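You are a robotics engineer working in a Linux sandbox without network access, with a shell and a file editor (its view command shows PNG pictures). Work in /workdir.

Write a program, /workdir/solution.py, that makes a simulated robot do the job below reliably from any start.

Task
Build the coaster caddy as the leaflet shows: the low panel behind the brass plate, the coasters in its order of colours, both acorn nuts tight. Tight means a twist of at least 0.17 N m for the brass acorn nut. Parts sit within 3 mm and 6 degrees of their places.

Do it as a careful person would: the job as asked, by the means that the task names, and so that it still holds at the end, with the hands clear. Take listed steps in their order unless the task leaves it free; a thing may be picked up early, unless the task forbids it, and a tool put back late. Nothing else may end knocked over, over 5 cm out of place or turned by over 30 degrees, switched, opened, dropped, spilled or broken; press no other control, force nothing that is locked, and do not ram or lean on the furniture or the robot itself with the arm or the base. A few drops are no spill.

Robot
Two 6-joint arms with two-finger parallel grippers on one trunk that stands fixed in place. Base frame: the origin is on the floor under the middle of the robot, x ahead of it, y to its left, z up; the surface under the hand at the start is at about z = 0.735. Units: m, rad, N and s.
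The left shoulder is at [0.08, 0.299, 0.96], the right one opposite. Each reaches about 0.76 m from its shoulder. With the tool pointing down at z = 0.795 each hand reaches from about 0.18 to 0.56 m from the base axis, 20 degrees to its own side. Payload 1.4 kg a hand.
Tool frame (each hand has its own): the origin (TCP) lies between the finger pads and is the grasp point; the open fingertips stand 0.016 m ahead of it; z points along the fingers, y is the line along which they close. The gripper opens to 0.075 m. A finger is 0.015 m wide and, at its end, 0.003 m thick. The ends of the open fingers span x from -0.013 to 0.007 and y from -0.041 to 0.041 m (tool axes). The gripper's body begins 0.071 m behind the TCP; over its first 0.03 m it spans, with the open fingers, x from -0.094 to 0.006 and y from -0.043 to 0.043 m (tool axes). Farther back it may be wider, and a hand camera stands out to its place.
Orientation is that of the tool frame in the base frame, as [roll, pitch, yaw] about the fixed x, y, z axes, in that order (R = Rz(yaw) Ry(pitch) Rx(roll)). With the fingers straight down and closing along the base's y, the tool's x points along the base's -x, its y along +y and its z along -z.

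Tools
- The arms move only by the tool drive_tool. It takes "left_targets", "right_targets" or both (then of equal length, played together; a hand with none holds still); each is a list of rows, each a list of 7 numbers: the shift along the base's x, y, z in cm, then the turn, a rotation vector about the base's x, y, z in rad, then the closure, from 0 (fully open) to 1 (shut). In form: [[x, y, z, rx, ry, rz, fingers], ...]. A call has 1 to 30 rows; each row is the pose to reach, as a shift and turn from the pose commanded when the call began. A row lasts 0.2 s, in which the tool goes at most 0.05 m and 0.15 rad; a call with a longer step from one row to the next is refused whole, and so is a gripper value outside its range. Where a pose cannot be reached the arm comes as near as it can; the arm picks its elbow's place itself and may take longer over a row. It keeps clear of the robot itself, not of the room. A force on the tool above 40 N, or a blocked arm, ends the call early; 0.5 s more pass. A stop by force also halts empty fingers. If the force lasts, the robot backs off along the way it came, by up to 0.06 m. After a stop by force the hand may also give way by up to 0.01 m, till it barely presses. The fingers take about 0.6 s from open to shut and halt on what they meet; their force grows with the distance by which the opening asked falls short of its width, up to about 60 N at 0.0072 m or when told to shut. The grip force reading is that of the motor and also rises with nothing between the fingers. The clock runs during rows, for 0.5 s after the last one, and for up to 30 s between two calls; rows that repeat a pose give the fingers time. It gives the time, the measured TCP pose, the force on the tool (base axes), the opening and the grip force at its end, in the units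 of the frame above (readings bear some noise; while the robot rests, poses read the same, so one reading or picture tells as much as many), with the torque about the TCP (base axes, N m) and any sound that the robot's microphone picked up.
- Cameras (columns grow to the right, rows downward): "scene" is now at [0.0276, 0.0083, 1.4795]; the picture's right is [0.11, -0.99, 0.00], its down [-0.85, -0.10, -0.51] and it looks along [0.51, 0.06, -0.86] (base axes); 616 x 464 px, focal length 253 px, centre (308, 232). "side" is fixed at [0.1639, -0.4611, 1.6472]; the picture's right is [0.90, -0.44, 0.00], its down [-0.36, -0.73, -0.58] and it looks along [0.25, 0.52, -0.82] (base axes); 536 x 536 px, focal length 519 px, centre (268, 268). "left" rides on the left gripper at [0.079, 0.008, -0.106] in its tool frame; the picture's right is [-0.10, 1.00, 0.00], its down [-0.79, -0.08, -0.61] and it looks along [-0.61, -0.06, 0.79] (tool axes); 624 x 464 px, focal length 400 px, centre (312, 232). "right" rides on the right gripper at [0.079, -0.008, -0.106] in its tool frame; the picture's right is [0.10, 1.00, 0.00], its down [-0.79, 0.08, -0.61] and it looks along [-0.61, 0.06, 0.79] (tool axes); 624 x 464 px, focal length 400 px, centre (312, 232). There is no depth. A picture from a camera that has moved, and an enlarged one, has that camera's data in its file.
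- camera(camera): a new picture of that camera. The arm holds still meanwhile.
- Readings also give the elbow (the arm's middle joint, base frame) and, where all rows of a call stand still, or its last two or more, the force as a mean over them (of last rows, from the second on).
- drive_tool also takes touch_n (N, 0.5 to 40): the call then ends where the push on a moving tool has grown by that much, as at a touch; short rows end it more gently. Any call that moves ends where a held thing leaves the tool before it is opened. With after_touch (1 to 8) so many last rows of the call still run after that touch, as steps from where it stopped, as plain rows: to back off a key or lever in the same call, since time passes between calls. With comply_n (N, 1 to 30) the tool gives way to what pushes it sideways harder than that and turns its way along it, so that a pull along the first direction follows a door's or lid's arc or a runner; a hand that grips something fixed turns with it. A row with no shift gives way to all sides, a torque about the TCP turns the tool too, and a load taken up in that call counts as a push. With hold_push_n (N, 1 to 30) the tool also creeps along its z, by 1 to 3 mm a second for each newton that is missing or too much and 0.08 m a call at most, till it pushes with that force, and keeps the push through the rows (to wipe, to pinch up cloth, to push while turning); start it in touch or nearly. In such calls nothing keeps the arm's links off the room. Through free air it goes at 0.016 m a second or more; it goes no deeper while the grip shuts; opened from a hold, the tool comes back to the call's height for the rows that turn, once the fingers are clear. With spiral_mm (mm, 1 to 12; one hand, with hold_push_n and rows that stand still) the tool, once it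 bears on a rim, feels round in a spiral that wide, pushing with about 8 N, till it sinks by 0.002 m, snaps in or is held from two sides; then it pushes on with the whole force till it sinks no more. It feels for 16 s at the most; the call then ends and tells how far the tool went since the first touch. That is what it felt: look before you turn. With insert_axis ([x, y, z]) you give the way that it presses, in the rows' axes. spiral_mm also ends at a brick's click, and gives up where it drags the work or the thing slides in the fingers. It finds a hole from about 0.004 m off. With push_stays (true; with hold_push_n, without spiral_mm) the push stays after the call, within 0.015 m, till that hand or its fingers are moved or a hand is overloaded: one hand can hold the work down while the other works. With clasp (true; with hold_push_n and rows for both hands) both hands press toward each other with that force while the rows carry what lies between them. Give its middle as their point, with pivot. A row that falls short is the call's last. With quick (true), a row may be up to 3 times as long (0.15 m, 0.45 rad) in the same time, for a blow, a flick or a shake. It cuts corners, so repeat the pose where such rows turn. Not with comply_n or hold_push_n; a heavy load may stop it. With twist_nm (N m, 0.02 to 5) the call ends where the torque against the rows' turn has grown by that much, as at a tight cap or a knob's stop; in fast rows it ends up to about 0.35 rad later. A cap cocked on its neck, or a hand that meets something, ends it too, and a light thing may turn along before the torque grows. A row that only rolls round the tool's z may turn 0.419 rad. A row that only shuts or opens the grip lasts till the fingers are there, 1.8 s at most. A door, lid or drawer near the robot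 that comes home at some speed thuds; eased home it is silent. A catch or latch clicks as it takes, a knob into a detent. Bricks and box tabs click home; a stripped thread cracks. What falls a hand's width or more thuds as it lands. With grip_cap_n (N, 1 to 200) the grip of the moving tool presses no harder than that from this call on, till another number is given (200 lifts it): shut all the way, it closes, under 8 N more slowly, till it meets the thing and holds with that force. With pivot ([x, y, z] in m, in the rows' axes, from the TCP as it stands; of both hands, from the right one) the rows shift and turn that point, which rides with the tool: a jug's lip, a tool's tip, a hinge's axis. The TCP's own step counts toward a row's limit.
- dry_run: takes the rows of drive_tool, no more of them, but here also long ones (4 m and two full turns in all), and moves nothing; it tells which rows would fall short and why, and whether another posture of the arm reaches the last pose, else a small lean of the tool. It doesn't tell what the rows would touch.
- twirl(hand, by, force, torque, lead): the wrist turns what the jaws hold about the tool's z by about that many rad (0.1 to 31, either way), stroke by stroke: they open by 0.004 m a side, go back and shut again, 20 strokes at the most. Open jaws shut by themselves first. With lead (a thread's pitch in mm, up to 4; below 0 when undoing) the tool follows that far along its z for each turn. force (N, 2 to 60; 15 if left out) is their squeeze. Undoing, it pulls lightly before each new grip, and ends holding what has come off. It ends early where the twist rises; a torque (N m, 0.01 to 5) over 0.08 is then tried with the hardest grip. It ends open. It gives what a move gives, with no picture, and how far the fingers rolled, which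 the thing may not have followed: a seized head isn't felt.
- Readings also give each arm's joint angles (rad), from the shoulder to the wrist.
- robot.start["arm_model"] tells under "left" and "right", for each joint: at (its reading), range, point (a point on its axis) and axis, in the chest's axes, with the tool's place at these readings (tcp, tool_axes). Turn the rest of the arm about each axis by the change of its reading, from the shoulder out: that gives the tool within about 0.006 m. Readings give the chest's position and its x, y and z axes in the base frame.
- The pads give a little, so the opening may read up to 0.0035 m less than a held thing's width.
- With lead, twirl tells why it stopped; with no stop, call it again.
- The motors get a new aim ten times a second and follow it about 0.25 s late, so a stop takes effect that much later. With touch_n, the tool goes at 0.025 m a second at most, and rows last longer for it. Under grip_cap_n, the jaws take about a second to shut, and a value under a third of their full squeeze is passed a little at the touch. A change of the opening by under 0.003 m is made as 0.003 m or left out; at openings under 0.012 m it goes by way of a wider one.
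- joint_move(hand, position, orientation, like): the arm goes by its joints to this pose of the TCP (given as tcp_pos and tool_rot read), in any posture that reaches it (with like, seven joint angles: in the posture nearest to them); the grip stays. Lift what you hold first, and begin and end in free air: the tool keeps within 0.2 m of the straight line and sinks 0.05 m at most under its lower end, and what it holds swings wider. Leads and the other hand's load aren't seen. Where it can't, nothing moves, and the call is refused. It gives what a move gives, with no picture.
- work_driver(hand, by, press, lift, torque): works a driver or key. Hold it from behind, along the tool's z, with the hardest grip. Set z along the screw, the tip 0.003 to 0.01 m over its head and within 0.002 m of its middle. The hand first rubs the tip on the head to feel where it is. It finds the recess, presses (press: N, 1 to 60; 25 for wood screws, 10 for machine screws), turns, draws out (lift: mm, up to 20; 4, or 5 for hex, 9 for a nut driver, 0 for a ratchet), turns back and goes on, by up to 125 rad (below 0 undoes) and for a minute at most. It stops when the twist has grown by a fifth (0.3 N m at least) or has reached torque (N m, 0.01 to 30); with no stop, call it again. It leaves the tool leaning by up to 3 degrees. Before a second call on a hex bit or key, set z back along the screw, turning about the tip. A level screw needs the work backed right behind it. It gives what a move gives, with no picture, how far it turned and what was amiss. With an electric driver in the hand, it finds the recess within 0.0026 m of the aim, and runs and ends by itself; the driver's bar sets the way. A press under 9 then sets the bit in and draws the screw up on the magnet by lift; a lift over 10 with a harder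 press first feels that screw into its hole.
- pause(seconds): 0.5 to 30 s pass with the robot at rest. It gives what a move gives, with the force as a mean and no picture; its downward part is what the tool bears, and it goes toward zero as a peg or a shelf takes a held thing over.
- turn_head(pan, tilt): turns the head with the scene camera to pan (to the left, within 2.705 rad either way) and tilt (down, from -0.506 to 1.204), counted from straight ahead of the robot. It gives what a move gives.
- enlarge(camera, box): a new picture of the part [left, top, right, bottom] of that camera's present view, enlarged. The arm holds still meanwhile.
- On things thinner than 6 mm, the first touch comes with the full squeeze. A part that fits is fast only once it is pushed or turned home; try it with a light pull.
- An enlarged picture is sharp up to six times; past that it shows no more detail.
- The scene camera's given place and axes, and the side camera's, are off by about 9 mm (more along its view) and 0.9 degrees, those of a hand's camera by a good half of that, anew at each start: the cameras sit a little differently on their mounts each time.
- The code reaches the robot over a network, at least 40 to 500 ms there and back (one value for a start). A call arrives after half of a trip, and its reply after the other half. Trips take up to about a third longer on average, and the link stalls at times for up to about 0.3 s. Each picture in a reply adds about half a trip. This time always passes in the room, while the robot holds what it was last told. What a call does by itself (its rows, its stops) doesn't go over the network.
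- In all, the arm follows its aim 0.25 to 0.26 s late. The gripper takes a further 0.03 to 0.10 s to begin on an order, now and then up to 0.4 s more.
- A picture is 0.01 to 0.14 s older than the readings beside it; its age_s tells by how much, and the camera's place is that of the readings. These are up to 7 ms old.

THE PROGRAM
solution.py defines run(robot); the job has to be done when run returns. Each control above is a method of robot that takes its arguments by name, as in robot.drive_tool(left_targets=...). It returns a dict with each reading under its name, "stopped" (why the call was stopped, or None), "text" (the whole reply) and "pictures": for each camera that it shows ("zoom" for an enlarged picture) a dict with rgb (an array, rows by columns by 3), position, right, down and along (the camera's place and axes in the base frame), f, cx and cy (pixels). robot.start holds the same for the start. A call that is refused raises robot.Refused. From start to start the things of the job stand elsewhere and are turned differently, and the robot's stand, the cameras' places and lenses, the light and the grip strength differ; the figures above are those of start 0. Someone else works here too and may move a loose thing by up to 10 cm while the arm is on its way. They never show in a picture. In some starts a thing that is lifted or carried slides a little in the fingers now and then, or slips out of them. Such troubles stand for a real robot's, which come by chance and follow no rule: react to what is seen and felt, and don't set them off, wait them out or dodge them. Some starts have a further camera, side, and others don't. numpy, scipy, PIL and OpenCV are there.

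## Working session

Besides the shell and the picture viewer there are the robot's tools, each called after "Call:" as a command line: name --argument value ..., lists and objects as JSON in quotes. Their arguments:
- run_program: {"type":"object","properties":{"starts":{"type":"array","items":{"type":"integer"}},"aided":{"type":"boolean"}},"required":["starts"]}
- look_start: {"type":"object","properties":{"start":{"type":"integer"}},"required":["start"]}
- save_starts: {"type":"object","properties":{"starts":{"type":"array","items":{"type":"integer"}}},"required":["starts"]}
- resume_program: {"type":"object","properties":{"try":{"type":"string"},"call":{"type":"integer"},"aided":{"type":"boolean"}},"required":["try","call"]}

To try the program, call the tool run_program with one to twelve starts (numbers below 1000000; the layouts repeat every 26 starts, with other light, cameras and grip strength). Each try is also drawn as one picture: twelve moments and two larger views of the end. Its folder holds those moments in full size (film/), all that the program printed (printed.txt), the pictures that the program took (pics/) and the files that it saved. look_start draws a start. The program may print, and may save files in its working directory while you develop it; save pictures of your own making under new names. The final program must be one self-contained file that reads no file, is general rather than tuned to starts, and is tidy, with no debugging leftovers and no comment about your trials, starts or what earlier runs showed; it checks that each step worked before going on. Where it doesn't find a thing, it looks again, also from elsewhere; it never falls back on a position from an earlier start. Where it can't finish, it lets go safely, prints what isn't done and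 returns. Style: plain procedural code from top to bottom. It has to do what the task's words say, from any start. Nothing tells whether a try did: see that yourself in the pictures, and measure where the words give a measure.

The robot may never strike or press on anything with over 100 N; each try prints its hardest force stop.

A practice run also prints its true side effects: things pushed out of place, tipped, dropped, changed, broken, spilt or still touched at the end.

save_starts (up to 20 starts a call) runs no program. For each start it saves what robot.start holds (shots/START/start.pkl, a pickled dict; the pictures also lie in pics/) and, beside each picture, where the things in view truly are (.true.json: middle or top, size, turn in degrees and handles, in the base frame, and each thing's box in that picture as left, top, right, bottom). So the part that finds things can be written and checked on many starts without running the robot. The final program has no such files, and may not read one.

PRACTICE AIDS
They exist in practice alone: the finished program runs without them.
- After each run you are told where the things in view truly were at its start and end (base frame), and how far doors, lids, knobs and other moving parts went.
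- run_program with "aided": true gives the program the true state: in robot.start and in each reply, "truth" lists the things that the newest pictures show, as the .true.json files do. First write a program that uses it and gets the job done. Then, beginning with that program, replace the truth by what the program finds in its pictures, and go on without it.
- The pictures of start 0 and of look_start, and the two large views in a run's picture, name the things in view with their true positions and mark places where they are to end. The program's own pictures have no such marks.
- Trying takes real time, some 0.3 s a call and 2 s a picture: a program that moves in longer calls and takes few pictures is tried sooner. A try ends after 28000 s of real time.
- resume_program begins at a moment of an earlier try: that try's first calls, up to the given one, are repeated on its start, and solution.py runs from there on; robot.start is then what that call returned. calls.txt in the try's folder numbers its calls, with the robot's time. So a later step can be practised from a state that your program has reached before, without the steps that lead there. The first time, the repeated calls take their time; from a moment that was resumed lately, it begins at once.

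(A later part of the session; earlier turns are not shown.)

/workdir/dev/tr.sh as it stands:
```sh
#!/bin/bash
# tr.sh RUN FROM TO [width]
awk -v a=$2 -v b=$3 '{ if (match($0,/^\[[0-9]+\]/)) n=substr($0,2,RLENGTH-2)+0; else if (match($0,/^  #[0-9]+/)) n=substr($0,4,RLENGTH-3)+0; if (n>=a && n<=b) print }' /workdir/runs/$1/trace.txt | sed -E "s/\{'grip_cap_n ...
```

View /workdir/runs/019_start96/film.png

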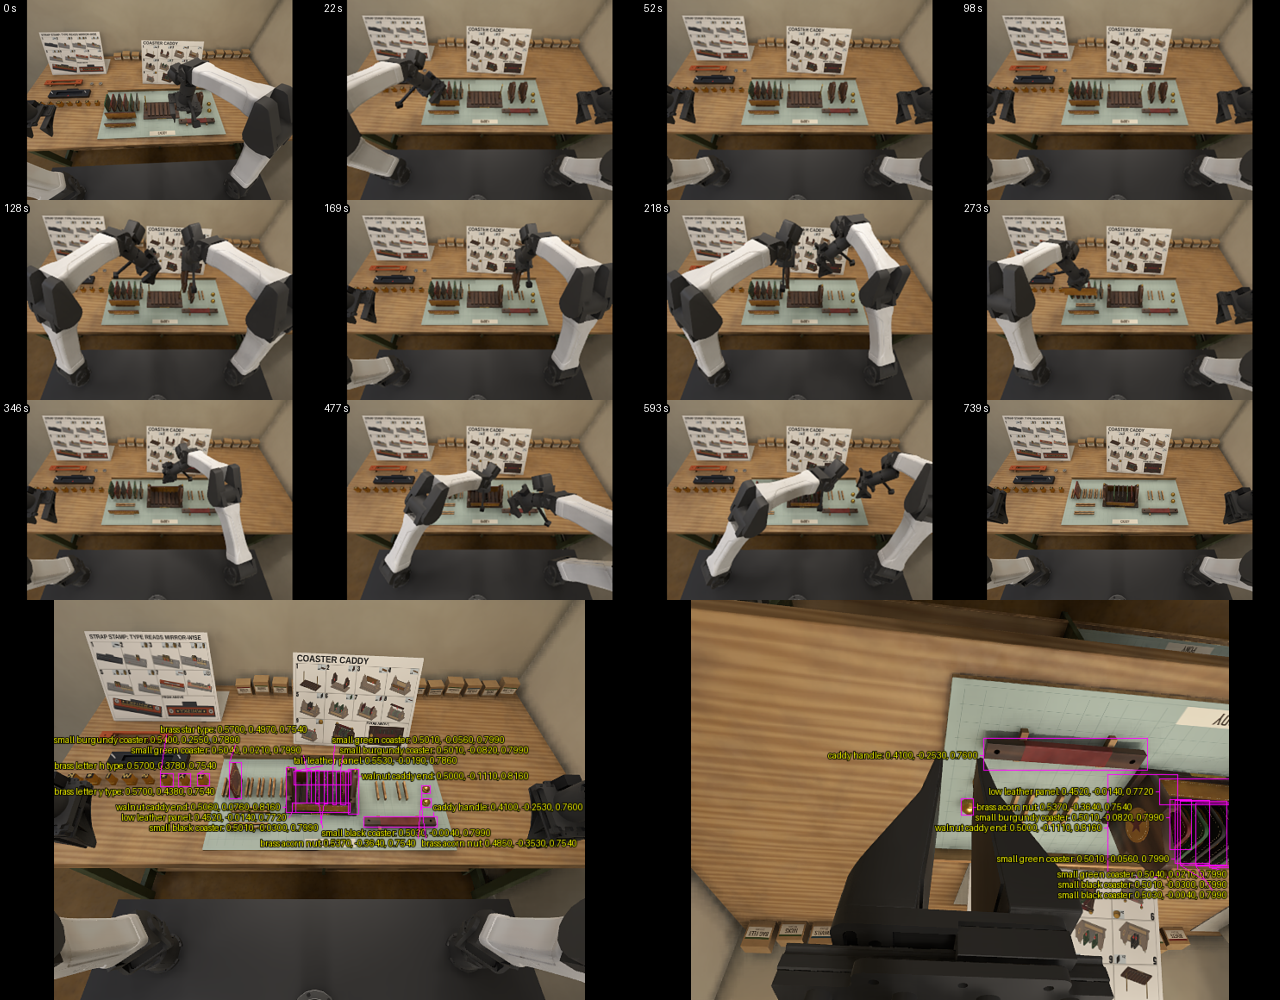

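```bash
cd /workdir/dev; ./tr.sh 019_start86 366 451 190 | grep -v '^\[[0-9]*\] -> err'
```

```text
 #366 t664.9 r17 F[-1.1, -0.7, -0.4] Mz0.0 gap 75.1 0.0 
[369] look board:356/0.84 base:251/0.65 second burgundy coaster:155/0.88 rel [-3.66 0.19 110.92 -0.24 2.4 -0.2 ] base [-0.13 0.24 -0.05] grip [1.87 -0.06 -0.67 -0.1 2.62 -0.12]
 #370 t669.6 l13 F[-0.2, 0.2, 0.5] Mz0.02 gap 5.1 50.7 
[370] -> rel [-1.85 0.02 19.95 0.12 0.56 0.01]
[373] look board:341/0.80 base:253/0.64 second burgundy coaster:95/0.67 rel [-2.17 -0.19 19.91 0.11 0.83 -0.03] base [0. 0.3 -0.1] grip [1.68 -0.02 -0.42 -0.03 2.94 -0.02]
 #374 t674.1 l3 F[0.8, 0.0, 0.5] Mz-0.03 gap 5.1 51.1 
[374] -> rel [0.33 -0.07 15.42 0.2 -0.21 0.28]
 #375 t675.5 l4 F[-0.3, 1.2, 0.5] Mz0.03 gap 5.1 51.0 
[375] -> rel [0.94 0.46 8.22 0.21 -0.3 0.04]
[375] MOUTH second burgundy coaster True
[375] ENTER True
 #376 t676.7 l3 F[-0.2, 0.0, 1.5] Mz-0.06 gap 5.1 51.1 
[376] -> rel [2.37 0.24 3.53 0.05 -0.69 0.21]
 #377 t677.7 l2 F[-1.3, -1.0, 1.3] Mz0.04 gap 5.1 51.3 
[377] -> rel [2.25 -0.15 3.71 -0.04 -0.69 0.15]
 #378 t678.8 l2 F[0.0, 0.4, 1.1] Mz0.06 gap 5.1 50.9 
[378] -> rel [1.89 0.05 3.62 -0.14 -0.69 0.23]
 #379 t680.0 l3 F[0.3, 0.5, 0.0] Mz0.02 gap 13.0 0.0 
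 #380 t681.6 l5 F[0.7, 0.0, -2.6] Mz-0.05 gap 13.0 0.1 
[383] look board:337/0.85 base:251/0.72 second burgundy coaster:84/0.62 rel [2.6 -0.03 -0.5 0.12 0.21 0.18] base [-0.07 0.29 -0.05]
[383] INSERT second burgundy coaster True [2.6 -0.03 -0.5 0.12 0.21 0.18]
[383] PLAN second burgundy coaster r at [-30. 0. 81.] yaw -0 pitch 50 goal [-0. 65. 10.] -0 cost 1.93 room 4.9 drop 0
 #384 t691.3 l30 F[0.9, -0.4, 0.6] Mz0.01 gap 13.0 0.1 
 #385 t692.5 l3 F[0.6, -0.3, 0.2] Mz-0.02 gap 13.0 0.0 
 #386 t698.3 r19 F[-1.4, -0.9, 0.5] Mz0.01 gap 15.1 0.1 
[388] look board:291/0.77 base:78/0.72 second burgundy coaster:38/0.45 rel base [-0.09 -0.16 -0.03]
 #389 t700.9 r3 F[-0.5, 0.3, 0.6] Mz0.0 gap 15.1 0.0 
 #390 t702.5 r5 F[-1.1, -0.3, -0.5] Mz0.0 gap 15.1 0.0 
 #391 t703.9 r3 F[-0.6, 0.6, 1.4] Mz0.01 gap 5.1 50.8 
 #392 t706.6 r10 F[0.2, 0.0, -0.9] Mz-0.02 gap 5.1 50.9 
[392] TAKE second burgundy coaster True
 #393 t707.8 r3 F[1.2, 1.6, 0.7] Mz-0.01 gap 5.1 51.2 
 #394 t713.8 l24 F[0.5, 0.5, -0.1] Mz0.0 gap 75.1 0.0 
[397] look board:454/0.83 base:182/0.79 second burgundy coaster:132/0.96 rel [-7.61 -1.54 107.54 -0.2 3.84 -0.17] base [-0. 0.01 -0.09] grip [2.21 -0.16 -0.33 0.06 3.29 -0.09]
 #398 t718.5 r13 F[0.3, -0.4, 0.3] Mz0.0 gap 5.1 51.1 
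[398] -> rel [-0.33 1.07 22.45 0.39 -0.21 0.21]
[401] look board:550/0.79 base:141/0.73 second burgundy coaster:43/0.72 rel [-1.17 0.55 22.6 0.34 -0.02 0.04] base [0.21 -0.03 0.02] grip [2.37 -0.02 -0.59 0.01 3.52 -0.02]
 #402 t723.3 r4 F[0.0, 0.5, 0.5] Mz0.0 gap 5.1 50.7 
[402] -> rel [0.3 0.12 16.93 0.13 -0.19 -0.12]
 #403 t724.7 r4 F[0.1, -0.4, -1.0] Mz0.01 gap 5.1 50.3 
[403] -> rel [0.21 -0. 8.38 0.15 -0.2 -0.01]
[403] MOUTH second burgundy coaster True
[403] ENTER True
 #404 t726.0 r3 F[0.4, -0.4, 0.5] Mz0.03 gap 5.1 51.8 
[404] -> rel [0.25 0.5 0.71 0.08 -0.2 0.01]
 #405 t727.0 r2 F[-0.6, -1.8, -0.5] Mz0.0 gap 5.1 50.9 
[405] -> rel [-0.76 0.46 1.8 -0.38 0.02 -0.15]
 #406 t728.4 r3 F[0.5, 0.8, -0.3] Mz0.02 gap 13.2 0.0 
 #407 t730.0 r5 F[0.3, 0.1, -1.3] Mz-0.02 gap 13.2 0.0 
[410] look board:461/0.84 base:125/0.86 second burgundy coaster:49/0.71 rel [-0.76 0.46 -0.18 0.33 0. -0.21] base [0.01 -0.11 -0.06]
[410] INSERT second burgundy coaster True [-0.76 0.46 -0.18 0.33 0. -0.21]
[410] FITTED second burgundy coaster 0.8
[410] PLAN handle r at [0. 0. 14.] yaw -90 pitch -30 goal [-0. -0. 135.] -0 cost 0.67 room 8.0 drop 0
 #411 t739.7 l23 F[0.8, 0.5, 1.0] Mz-0.01 gap 75.1 0.0 
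 #412 t745.3 r30 F[0.2, 0.5, -1.0] Mz0.05 gap 32.7 0.0 stopped in row 24 (right hand): the force on the tool passed its limit at 46 N (the readings are from after the stop); the commanded po
[412] travel failed right [-90. -210. 52.]
[412] TAKE handle False
 #413 t750.3 r21 F[0.7, 0.2, 1.2] Mz0.0 gap 34.8 0.0 ['stops so far: 1, the hardest at 46 N']
[414] look board:207/0.78 base:109/0.13 rel base [0.33 1.23 -0.15]
[414] LOOK_FOR handle True [-92.88 -213.2 10. 0.02 -0.06 2.44] None
[414] PLAN handle r at [0. 0. 14.] yaw 90 pitch 45 goal [0. 1. 135.] -0 cost 0.68 room 8.0 drop 0
 #415 t767.2 r26 F[0.6, 0.3, 0.6] Mz0.02 gap 34.8 0.0 ['stops so far: 1, the hardest at 46 N']
[417] look board:229/0.60 base:111/0.14 handle:215/0.69 rel base [-0.45 2.7 -0.47]
 #418 t770.7 r3 F[-1.2, 0.4, 0.7] Mz-0.02 gap 34.8 0.1 ['stops so far: 1, the hardest at 46 N']
 #419 t772.1 r4 F[-1.1, 0.0, 0.5] Mz0.0 gap 34.8 0.0 ['stops so far: 1, the hardest at 46 N']
 #420 t773.5 r3 F[0.3, -0.4, 1.2] Mz-0.01 gap 25.1 51.4 ['stops so far: 1, the hardest at 46 N']
 #421 t776.1 r10 F[-1.6, 0.4, -1.8] Mz-0.01 gap 25.1 50.9 ['stops so far: 1, the hardest at 46 N']
[421] TAKE handle True
 #422 t779.9 r15 F[-1.0, -1.4, -0.3] Mz0.0 gap 25.1 51.0 ['stops so far: 1, the hardest at 46 N']
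 #423 t786.2 l24 F[-0.5, 0.8, -1.6] Mz0.02 gap 75.1 0.0 ['stops so far: 1, the hardest at 46 N']
[426] look board:294/0.70 base:134/0.05 handle:288/0.80 rel [-0.78 -0.4 40.3 0.51 0.12 0.17] base [-0.69 2.54 -0.37] grip [2. -0.02 1.59 -0.16 -0.58 -0.19]
[427] LOOK_FOR base True [-48.81 -50.6 -0.02 -0.11 -0.24 31.5 ] None
[427] INSERT handle False [68.51 19.72 40.12 0.64 0.21 -31.7 ]
[427] travel failed right [-49.67 -50.23 193.52]
[427] INSERT handle False [68.51 19.72 40.12 0.64 0.21 -31.7 ]
 #428 t810.8 l23 F[-0.5, 0.3, 0.8] Mz0.02 gap 75.1 0.0 ['stops so far: 1, the hardest at 46 N']
 #429 t816.2 r18 F[-0.3, -0.5, 0.1] Mz-0.01 gap 25.1 51.2 ['stops so far: 1, the hardest at 46 N']
 #430 t817.9 r5 F[-1.0, -0.1, 2.0] Mz0.01 gap 25.1 50.8 ['stops so far: 1, the hardest at 46 N']
[430] -> rel [-115.55 -111.08 -96.33 1.73 -0.58 -31.56]
[432] look board:179/0.81 base:89/0.69 handle:166/0.84 rel [-115.93 -111.31 -95.67 3.75 -1.06 -31.63] base [-49.01 -50.43 31.43] grip [2.56 -0.02 0.96 -0.11 -2.49 -0.1 ]
 #433 t822.4 r3 F[0.2, -0.2, 3.1] Mz0.05 gap 24.8 51.0 ['stops so far: 1, the hardest at 46 N']
[433] -> rel [-115.82 -112.34 -105.57 0.94 -0.23 -31.33]
 #434 t824.1 r5 F[-2.5, -4.8, 23.2] Mz0.3 gap 24.8 51.1 ['stops so far: 1, the hardest at 46 N']
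[434] -> rel [-115.99 -110.97 -112.48 2.1 -0.31 -31.42]
 #435 t825.8 r6 F[-0.8, -2.4, 13.3] Mz0.14 gap 24.8 50.5 stopped in row 6 (right hand): the force on the tool passed its limit at 40 N (the readings are from after the stop); the commanded p
 #436 t827.4 pause {'seconds': 1} F[-0.2, -3.5, 14.5] Mz0.16 gap 24.8 51.4 ['stops so far: 2, the hardest at 46 N']
[436] -> False rel [-115.82 -106.68 -110.77 3.6 -0.3 -31.11]
 #437 t829.0 r5 F[0.6, 0.3, -2.3] Mz-0.01 gap 24.8 51.1 ['stops so far: 2, the hardest at 46 N']
[437] -> rel [-117.71 -106.85 -68.48 2.83 0.61 -31.39]
[437] PUT_ASIDE False
 #438 t830.6 r3 F[0.3, -0.4, 0.0] Mz0.01 gap 24.8 50.5 ['stops so far: 2, the hardest at 46 N']
 #439 t832.2 r5 F[-0.1, 0.4, -0.7] Mz-0.01 gap 24.8 51.2 ['stops so far: 2, the hardest at 46 N']
[439] -> rel [-118.96 -115.09 -99.47 -0.03 0.47 -31.32]
[441] look board:176/0.74 base:85/0.64 handle:170/0.16 rel [-119.04 -114.85 -98.85 1.75 -0.15 -31.58] base [-48.38 -50.04 31.4 ] grip [2.16 -0.06 0.42 0.12 -4.3 0.12]
[441] SNAP right grip [3.52 -0.04 1.14 -0.27 -10.39 -0.36]
[441] look board:176/0.74 base:87/0.68 handle:185/0.82 rel [-118.21 -114.18 -100.11 7.73 -1.9 -30.74] base [-48.45 -50.15 31.27] grip [3.48 -0.06 1.04 -0.31 -10.46 -0.41]
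 #442 t836.8 r3 F[0.3, -1.7, 2.6] Mz0.09 gap 24.8 50.5 ['stops so far: 2, the hardest at 46 N']
[442] -> rel [-116.45 -109.01 -104.78 2.58 -0.27 -31.08]
 #443 t838.4 r5 F[-5.1, -5.5, 27.9] Mz0.34 gap 24.8 50.7 ['stops so far: 2, the hardest at 46 N']
[443] -> rel [-117.18 -108.83 -111.14 1.89 0.24 -31.42]
 #444 t839.9 r7 F[-2.4, -3.7, 15.4] Mz0.11 gap 24.8 50.7 stopped in row 5 (right hand): the force on the tool passed its limit at 45 N (the readings are from after the stop); the commanded p
 #445 t841.5 pause {'seconds': 1} F[-2.7, -2.8, 15.7] Mz0.15 gap 24.8 51.1 ['stops so far: 3, the hardest at 46 N']
[445] -> False rel [-117.27 -104.22 -109.42 3.87 0.2 -31.15]
 #446 t843.2 r5 F[-1.0, -0.3, -1.4] Mz0.0 gap 24.8 50.3 ['stops so far: 3, the hardest at 46 N']
[446] -> rel [-119.82 -105.21 -67.06 3.05 1.02 -31.43]
[446] PUT_ASIDE False
 #447 t846.1 r9 {'touch_n': 6} F[0.9, 0.1, 0.5] Mz0.02 gap 24.8 51.2 stopped in row 6 (right hand): the force on the tool changed by as much as was asked; the commanded pose now lies on the 
 #448 t847.7 pause {'seconds': 1} F[0.2, -0.8, -0.9] Mz0.03 gap 24.8 50.8 ['stops so far: 3, the hardest at 46 N']
[448] -> False rel [-120.67 -103.45 -107.81 3.42 1.26 -31.31]
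 #449 t849.0 r3 F[0.8, 0.0, -0.3] Mz0.03 gap 32.9 0.0 ['stops so far: 3, the hardest at 46 N']
 #450 t850.4 r4 F[1.1, -0.5, -0.8] Mz0.0 gap 32.9 0.1 ['stops so far: 3, the hardest at 46 N']
 #451 t855.7 r23 F[-1.0, 1.1, -0.3] Mz0.05 gap 32.9 0.0 ['stops so far: 3, the hardest at 46 N']
[451] real 1768 {'drive_tool': (267, 1225), 'turn_head': (1, 2), 'camera': (113, 147), 'enlarge': (67, 93), 'pause': (3, 13)} cpu 191
```

View /workdir/runs/019_start86/film.png

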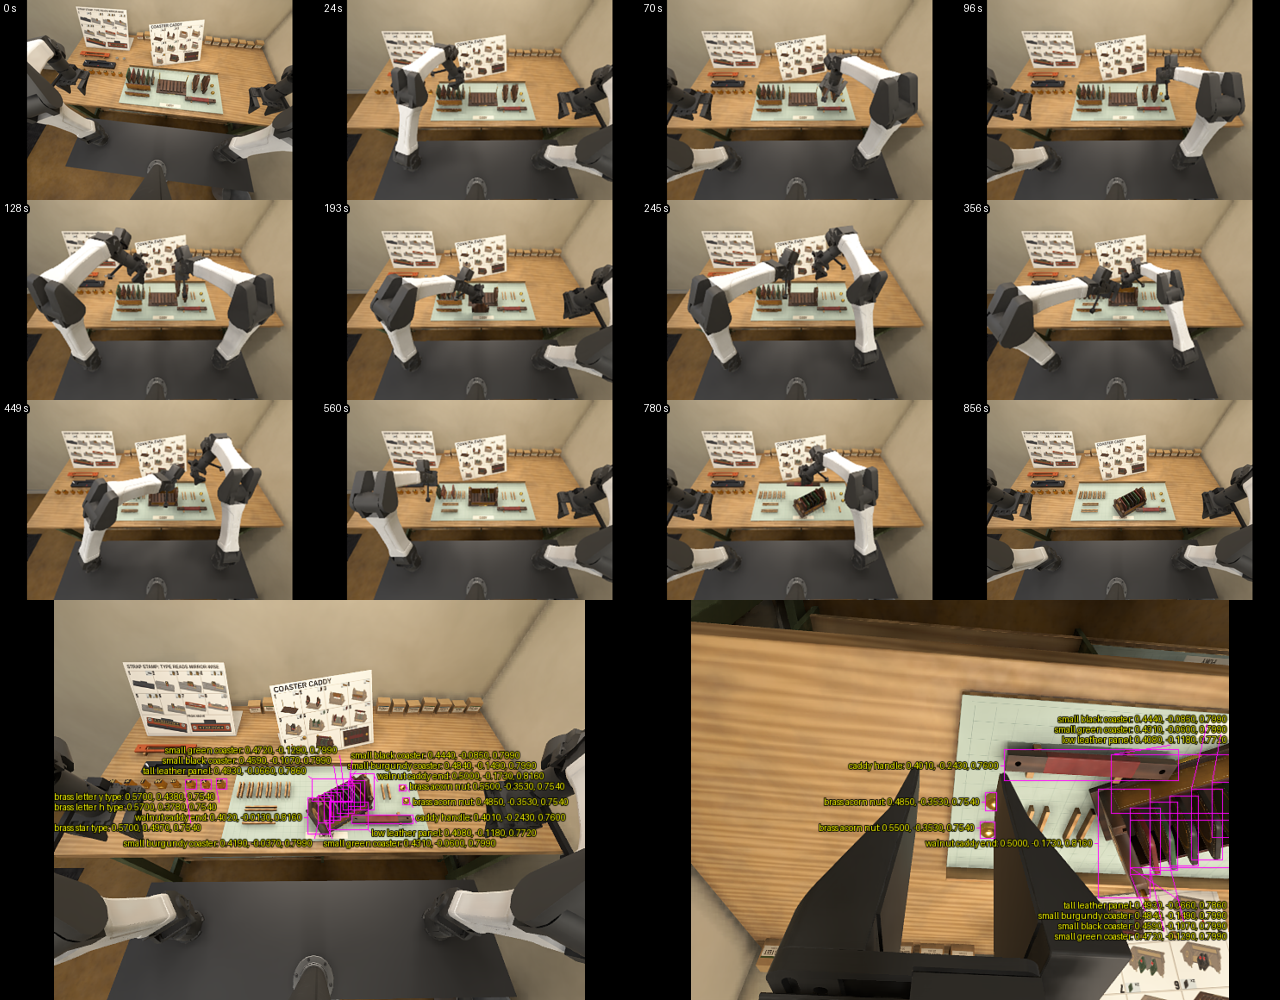

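```bash
cd /workdir/dev; cat replay.py | head -60; ls ../runs/019_start86/*.pkl ../runs/019_start96/*.pkl | xargs -n1 basename | tr '\n' ' '
```

```text
"""python3 replay.py RUN : replays a run's own program on its logged replies and dumps every look to /tmp/looks/RUN"""
import sys,os,pickle,glob,json,importlib.util,numpy as np,cv2,copy
run=sys.argv[1];D=f'/workdir/runs/{run}';out=f'/tmp/looks/{run}';os.makedirs(out,exist_ok=True);os.chdir(out)
L=pickle.load(open(D+'/log.pkl','rb'))
files=[f for f in sorted(glob.glob(D+'/pics/*.png'),key=lambda f:int(os.path.basename(f).split('_')[0])) if not os.path.basename(f).startswith('000')]
def pic(f):
    j=json.load(open(f[:-4]+'.json'));j['rgb']=cv2.imread(f)[...,::-1];return j
import re
TXT={int(m.group(1)):m.group(2) for m in re.finditer(r'^  #(\d+) (.*)$',open(D+'/trace.txt').read(),re.M)}
class Refused(Exception):pass
class R:
    def __init__(s): s.start=pickle.load(open(D+'/start.pkl','rb')) if os.path.exists(D+'/start.pkl') else pickle.load(open(f'/workdir/shots/{run.split("start")[1]}/start.pkl','rb'));s.k=0;s.Refused=Refused
    def __getattr__(s,name):
        def call(**kw):
            n,nm,k,r=L[s.k];s.k+=1;assert nm==name,(n,nm,name)
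            r=dict(r,text=TXT.get(n,''))
            if name in('camera','enlarge'):
                key='zoom' if name=='enlarge' else kw['camera']
                while not files[0].endswith(key+'.png'): files.pop(0)
                r['pictures']={key:pic(files.pop(0))}
            return r
        return call
spec=importlib.util.spec_from_file_location('old',D+'/solution.py');m=importlib.util.module_from_spec(spec);spec.loader.exec_module(m)
rf=m.refine
def refine(cell,views,loose=(),*a,**k):
    r=cell.robot;cell.robot=None
    pickle.dump((cell,views,loose,m._G.thing,m._G.seat),open(f'{out}/l{m._P.n:04d}.pkl','wb'));cell.robot=r
    return rf(cell,views,loose,*a,**k)
m.refine=refine
m.run(R())
log.pkl start.pkl state_0037_ready.pkl state_0072_right_end.pkl state_0151_left_end.pkl state_0199_tall_panel.pkl state_0230_low_panel.pkl state_0256_first_black_coaster.pkl state_0281_second_black_coaster.pkl state_0306_first_green_coaster.pkl state_0331_second_green_coaster.pkl state_0356_first_burgundy_coaster.pkl state_0410_second_burgundy_coaster.pkl log.pkl start.pkl state_0037_ready.pkl state_0071_right_end.pkl state_0123_left_end.pkl state_0170_tall_panel.pkl state_0201_low_panel.pkl state_0227_first_black_coaster.pkl state_0252_second_black_coaster.pkl state_0277_first_green_coaster.pkl state_0302_second_green_coaster.pkl 
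```

```bash
cd /workdir/dev; ./tr.sh 019_start89 425 490 190 | grep -v '^\[[0-9]*\] -> err'
```

```text
 #425 t783.1 r2 F[0.9, -0.2, -0.5] Mz0.03 gap 25.2 60.0 
[425] -> rel [-0.18 0.73 1.02 0.12 -0.06 0.03]
 #426 t784.5 r3 F[-0.4, -0.1, 0.0] Mz0.01 gap 33.2 0.0 
 #427 t785.8 r4 F[-2.1, 0.4, -1.1] Mz0.0 gap 33.2 0.0 
[430] look board:245/0.95 base:178/0.31 handle:294/0.66 rel [-0.24 0.95 0.3 -0.26 -0.15 -0.48] base [0.09 0.1 0.13]
[430] INSERT handle True [-0.24 0.95 0.3 -0.26 -0.15 -0.48]
[430] FITTED handle 1.05
[430] PLAN right nut r at [-5. 2. 19.] yaw -20 pitch 25 goal [0. -94. 153.] 40 cost 0.70 room 7.3 drop 0
 #431 t794.2 l23 F[0.4, -1.1, 0.2] Mz0.03 gap 74.6 0.0 
 #432 t800.7 r28 F[-1.7, 1.2, 0.4] Mz0.01 gap 33.2 0.0 
[434] look board:183/0.79 base:0/0.00 right nut:55/0.84 rel base [0.09 0.1 0.13]
 #435 t803.7 r3 F[-0.1, 0.3, 0.6] Mz-0.01 gap 33.2 0.1 
 #436 t805.1 r4 F[-0.4, -0.9, 1.1] Mz0.01 gap 33.2 0.1 
 #437 t806.5 r3 F[0.3, 0.6, 1.4] Mz-0.01 gap 23.4 60.2 
 #438 t808.0 r10 F[1.0, 0.7, -1.5] Mz0.0 gap 0.0 43.7 stopped in row 5 (right hand): the held thing left the tool; the commanded pose is now the measured one ['stopped in row 5 (right hand):
 #439 t809.6 pause {'seconds': 1} F[1.0, 0.6, -0.1] Mz-0.05 gap 0.0 44.1 
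 #440 t811.2 r5 F[-1.3, 0.7, -0.8] Mz-0.02 gap 0.0 43.4 
 #441 t815.5 r18 F[1.9, 0.1, 0.8] Mz-0.01 gap 0.0 43.8 
[442] look board:174/0.94 base:0/0.00 rel base [0.09 0.1 0.13]
[442] LOOK_FOR right nut True [58.28 -325.48 -0. 0. -0.01 0.15] None
[442] PLAN right nut r at [-5. 0. 19.] yaw -0 pitch 25 goal [0. -94. 153.] 20 cost 0.70 room 7.3 drop 0
 #443 t821.8 r20 F[-0.4, -0.5, 0.3] Mz0.0 gap 34.0 0.2 
[445] look board:203/0.79 base:0/0.00 right nut:59/0.83 rel base [0.09 0.1 0.13]
 #446 t824.8 r3 F[-2.8, 0.0, 0.0] Mz0.03 gap 34.0 0.1 
 #447 t826.1 r4 F[-0.1, 0.0, 0.8] Mz0.01 gap 34.0 0.0 
 #448 t827.5 r3 F[-0.6, 0.2, 0.2] Mz0.01 gap 23.6 59.9 
 #449 t830.1 r10 F[0.0, 0.0, -2.0] Mz0.0 gap 23.6 60.4 
[449] TAKE right nut True
 #450 t832.2 r13 F[0.3, -0.1, -1.4] Mz0.06 gap 0.0 46.3 stopped in row 8 (right hand): the held thing left the tool; the commanded pose is now the measured one ['heard: thud', 'stopped in ro
 #451 t833.8 pause {'seconds': 1} F[0.3, 0.0, 0.4] Mz0.01 gap 0.0 46.2 
 #452 t835.5 r6 F[-2.4, -0.2, -0.8] Mz0.0 gap 0.0 46.1 
 #453 t840.3 r20 F[1.3, -1.0, 1.1] Mz-0.02 gap 0.0 46.4 
[454] look board:174/0.93 base:0/0.00 rel [-25.47 -237.95 -152.26 -0.13 0.05 -19.98] base [0.09 0.1 0.13]
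[454] LOOK_FOR right nut False [58.28 -325.48 -0. 0. -0.01 0.15] None
[455] look board:277/0.93 base:119/0.61 rel [-26.18 -238.13 -152.25 -0.13 0.05 -20.18] base [-0.44 0.31 0.33]
[455] LOOK_FOR right nut True [55.41 -205.52 -0. -0. -0. 0.13] None
[455] PLAN right nut r at [-1. -6. 18.] yaw 80 pitch 35 goal [0. -93. 153.] 0 cost 0.77 room 8.0 drop 0
 #456 t851.3 r23 F[-2.2, 0.4, 1.3] Mz0.03 gap 34.0 0.1 
[458] look board:285/0.84 base:142/0.80 right nut:35/0.26 rel base [-0.44 0.29 0.32]
[458] TAKE right nut False
 #459 t858.8 r22 F[1.3, -1.9, 0.1] Mz0.02 gap 34.0 0.0 
[460] look board:193/0.92 base:104/0.75 rel base [-0.56 0.34 0.36]
[460] LOOK_FOR right nut False [55.41 -205.52 -0. -0. -0. 0.13] None
[461] look board:277/0.94 base:119/0.65 rel base [-0.57 0.36 0.37]
[461] LOOK_FOR right nut True [55.4 -205.49 -0. -0. -0. 0.11] None
[461] PLAN right nut r at [-1. -5. 19.] yaw 80 pitch 25 goal [-0. -93. 153.] -20 cost 1.11 room 5.9 drop 0
 #462 t870.0 r24 F[-1.3, 0.1, 0.3] Mz0.0 gap 34.0 0.1 
[464] look board:298/0.83 base:137/0.79 right nut:37/0.19 rel base [-0.43 0.26 0.28]
[464] TAKE right nut False
 #465 t877.6 r23 F[0.4, 0.0, 1.2] Mz-0.02 gap 34.0 0.1 
[466] look board:193/0.93 base:104/0.73 rel base [-0.56 0.32 0.32]
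[466] LOOK_FOR right nut True [55.28 -205.48 -0. -0.01 -0. 0.07] None
[466] PLAN right nut r at [1. -5. 19.] yaw 100 pitch 25 goal [-0. -93. 153.] -20 cost 1.21 room 7.9 drop 0
 #467 t886.2 r25 F[-2.6, -0.3, 0.0] Mz0.02 gap 34.0 0.0 
[469] look board:288/0.86 base:132/0.76 right nut:39/0.21 rel base [-0.48 0.31 0.31]
[469] TAKE right nut False
 #470 t893.5 r24 F[1.5, -1.2, 2.3] Mz0.0 gap 34.0 0.2 
[471] look board:192/0.94 base:104/0.71 rel base [-0.73 0.42 0.4 ]
[471] LOOK_FOR right nut False [55.28 -205.48 -0. -0.01 -0. 0.07] None
[472] look board:277/0.94 base:120/0.65 rel base [-0.69 0.38 0.37]
[472] LOOK_FOR right nut True [55.37 -205.47 -0. -0. -0. 0.05] None
[472] PLAN right nut r at [-1. -6. 18.] yaw 80 pitch 35 goal [-0. -93. 153.] 0 cost 1.77 room 8.0 drop 0
 #473 t916.4 r23 F[-0.5, 0.2, 1.6] Mz0.0 gap 34.0 0.1 
[475] look board:288/0.85 base:142/0.82 right nut:36/0.28 rel base [-0.5 0.31 0.29]
[475] TAKE right nut False
 #476 t923.6 r22 F[1.8, -0.7, 0.8] Mz0.0 gap 34.0 0.0 
[477] look board:193/0.92 base:104/0.72 rel base [-0.67 0.37 0.32]
[477] LOOK_FOR right nut False [55.37 -205.47 -0. -0. -0. 0.05] None
[478] look board:276/0.94 base:120/0.63 rel base [-0.71 0.38 0.36]
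[478] LOOK_FOR right nut True [55.37 -205.5 -0. -0. -0. 0.03] None
[478] PLAN right nut r at [-1. -5. 19.] yaw 80 pitch 25 goal [-0. -93. 153.] -20 cost 2.11 room 5.9 drop 0
 #479 t942.6 r24 F[-0.2, -0.2, 1.0] Mz0.02 gap 34.0 0.0 
[481] look board:298/0.86 base:137/0.82 right nut:37/0.22 rel base [-0.56 0.35 0.31]
[481] TAKE right nut False
 #482 t950.0 r23 F[-1.3, 0.7, -1.5] Mz0.03 gap 34.0 0.0 
[483] look board:192/0.93 base:104/0.72 rel base [-0.78 0.43 0.39]
[483] LOOK_FOR right nut False [55.37 -205.5 -0. -0. -0. 0.03] None
[484] look board:276/0.94 base:120/0.65 rel base [-0.75 0.4 0.37]
[484] LOOK_FOR right nut True [55.32 -205.51 -0. -0. -0. 0.02] None
[484] PLAN right nut r at [1. -5. 19.] yaw 100 pitch 25 goal [-0. -93. 153.] -20 cost 2.21 room 7.8 drop 0
 #485 t969.6 r25 F[-1.8, -0.9, -0.2] Mz-0.04 gap 34.0 0.1 
[487] look board:287/0.86 base:130/0.75 right nut:39/0.18 rel base [-0.56 0.34 0.31]
[487] TAKE right nut False
 #488 t977.5 r24 F[1.4, -0.6, 0.2] Mz-0.03 gap 34.0 0.0 
[489] look board:192/0.92 base:104/0.68 rel base [-0.76 0.42 0.38]
[489] LOOK_FOR right nut False [55.32 -205.51 -0. -0. -0. 0.02] None
[490] look board:276/0.93 base:120/0.62 rel base [-0.77 0.42 0.37]
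[490] LOOK_FOR right nut True [55.36 -205.51 -0. -0. -0. -0. ] None
[490] real 1919 {'drive_tool': (283, 1277), 'turn_head': (1, 2), 'camera': (118, 159), 'enlarge': (86, 108), 'pause': (2, 5)} cpu 261
```

```bash
cd /workdir/runs/019_start89; ls pics | tail -12; python3 -c "
import cv2,numpy as np
a=cv2.imread('o_0458.jpg');b=cv2.imread('o_0469.jpg');print(a.shape,b.shape)
cv2.imwrite('/tmp/a.png',np.vstack([a,b]))"
```

```text
532_zoom.json
532_zoom.png
533_zoom.json
533_zoom.png
536_right.json
536_right.png
537_zoom.json
537_zoom.png
539_zoom.json
539_zoom.png
540_zoom.json
540_zoom.png
(696, 1860, 3) (696, 1860, 3)
```

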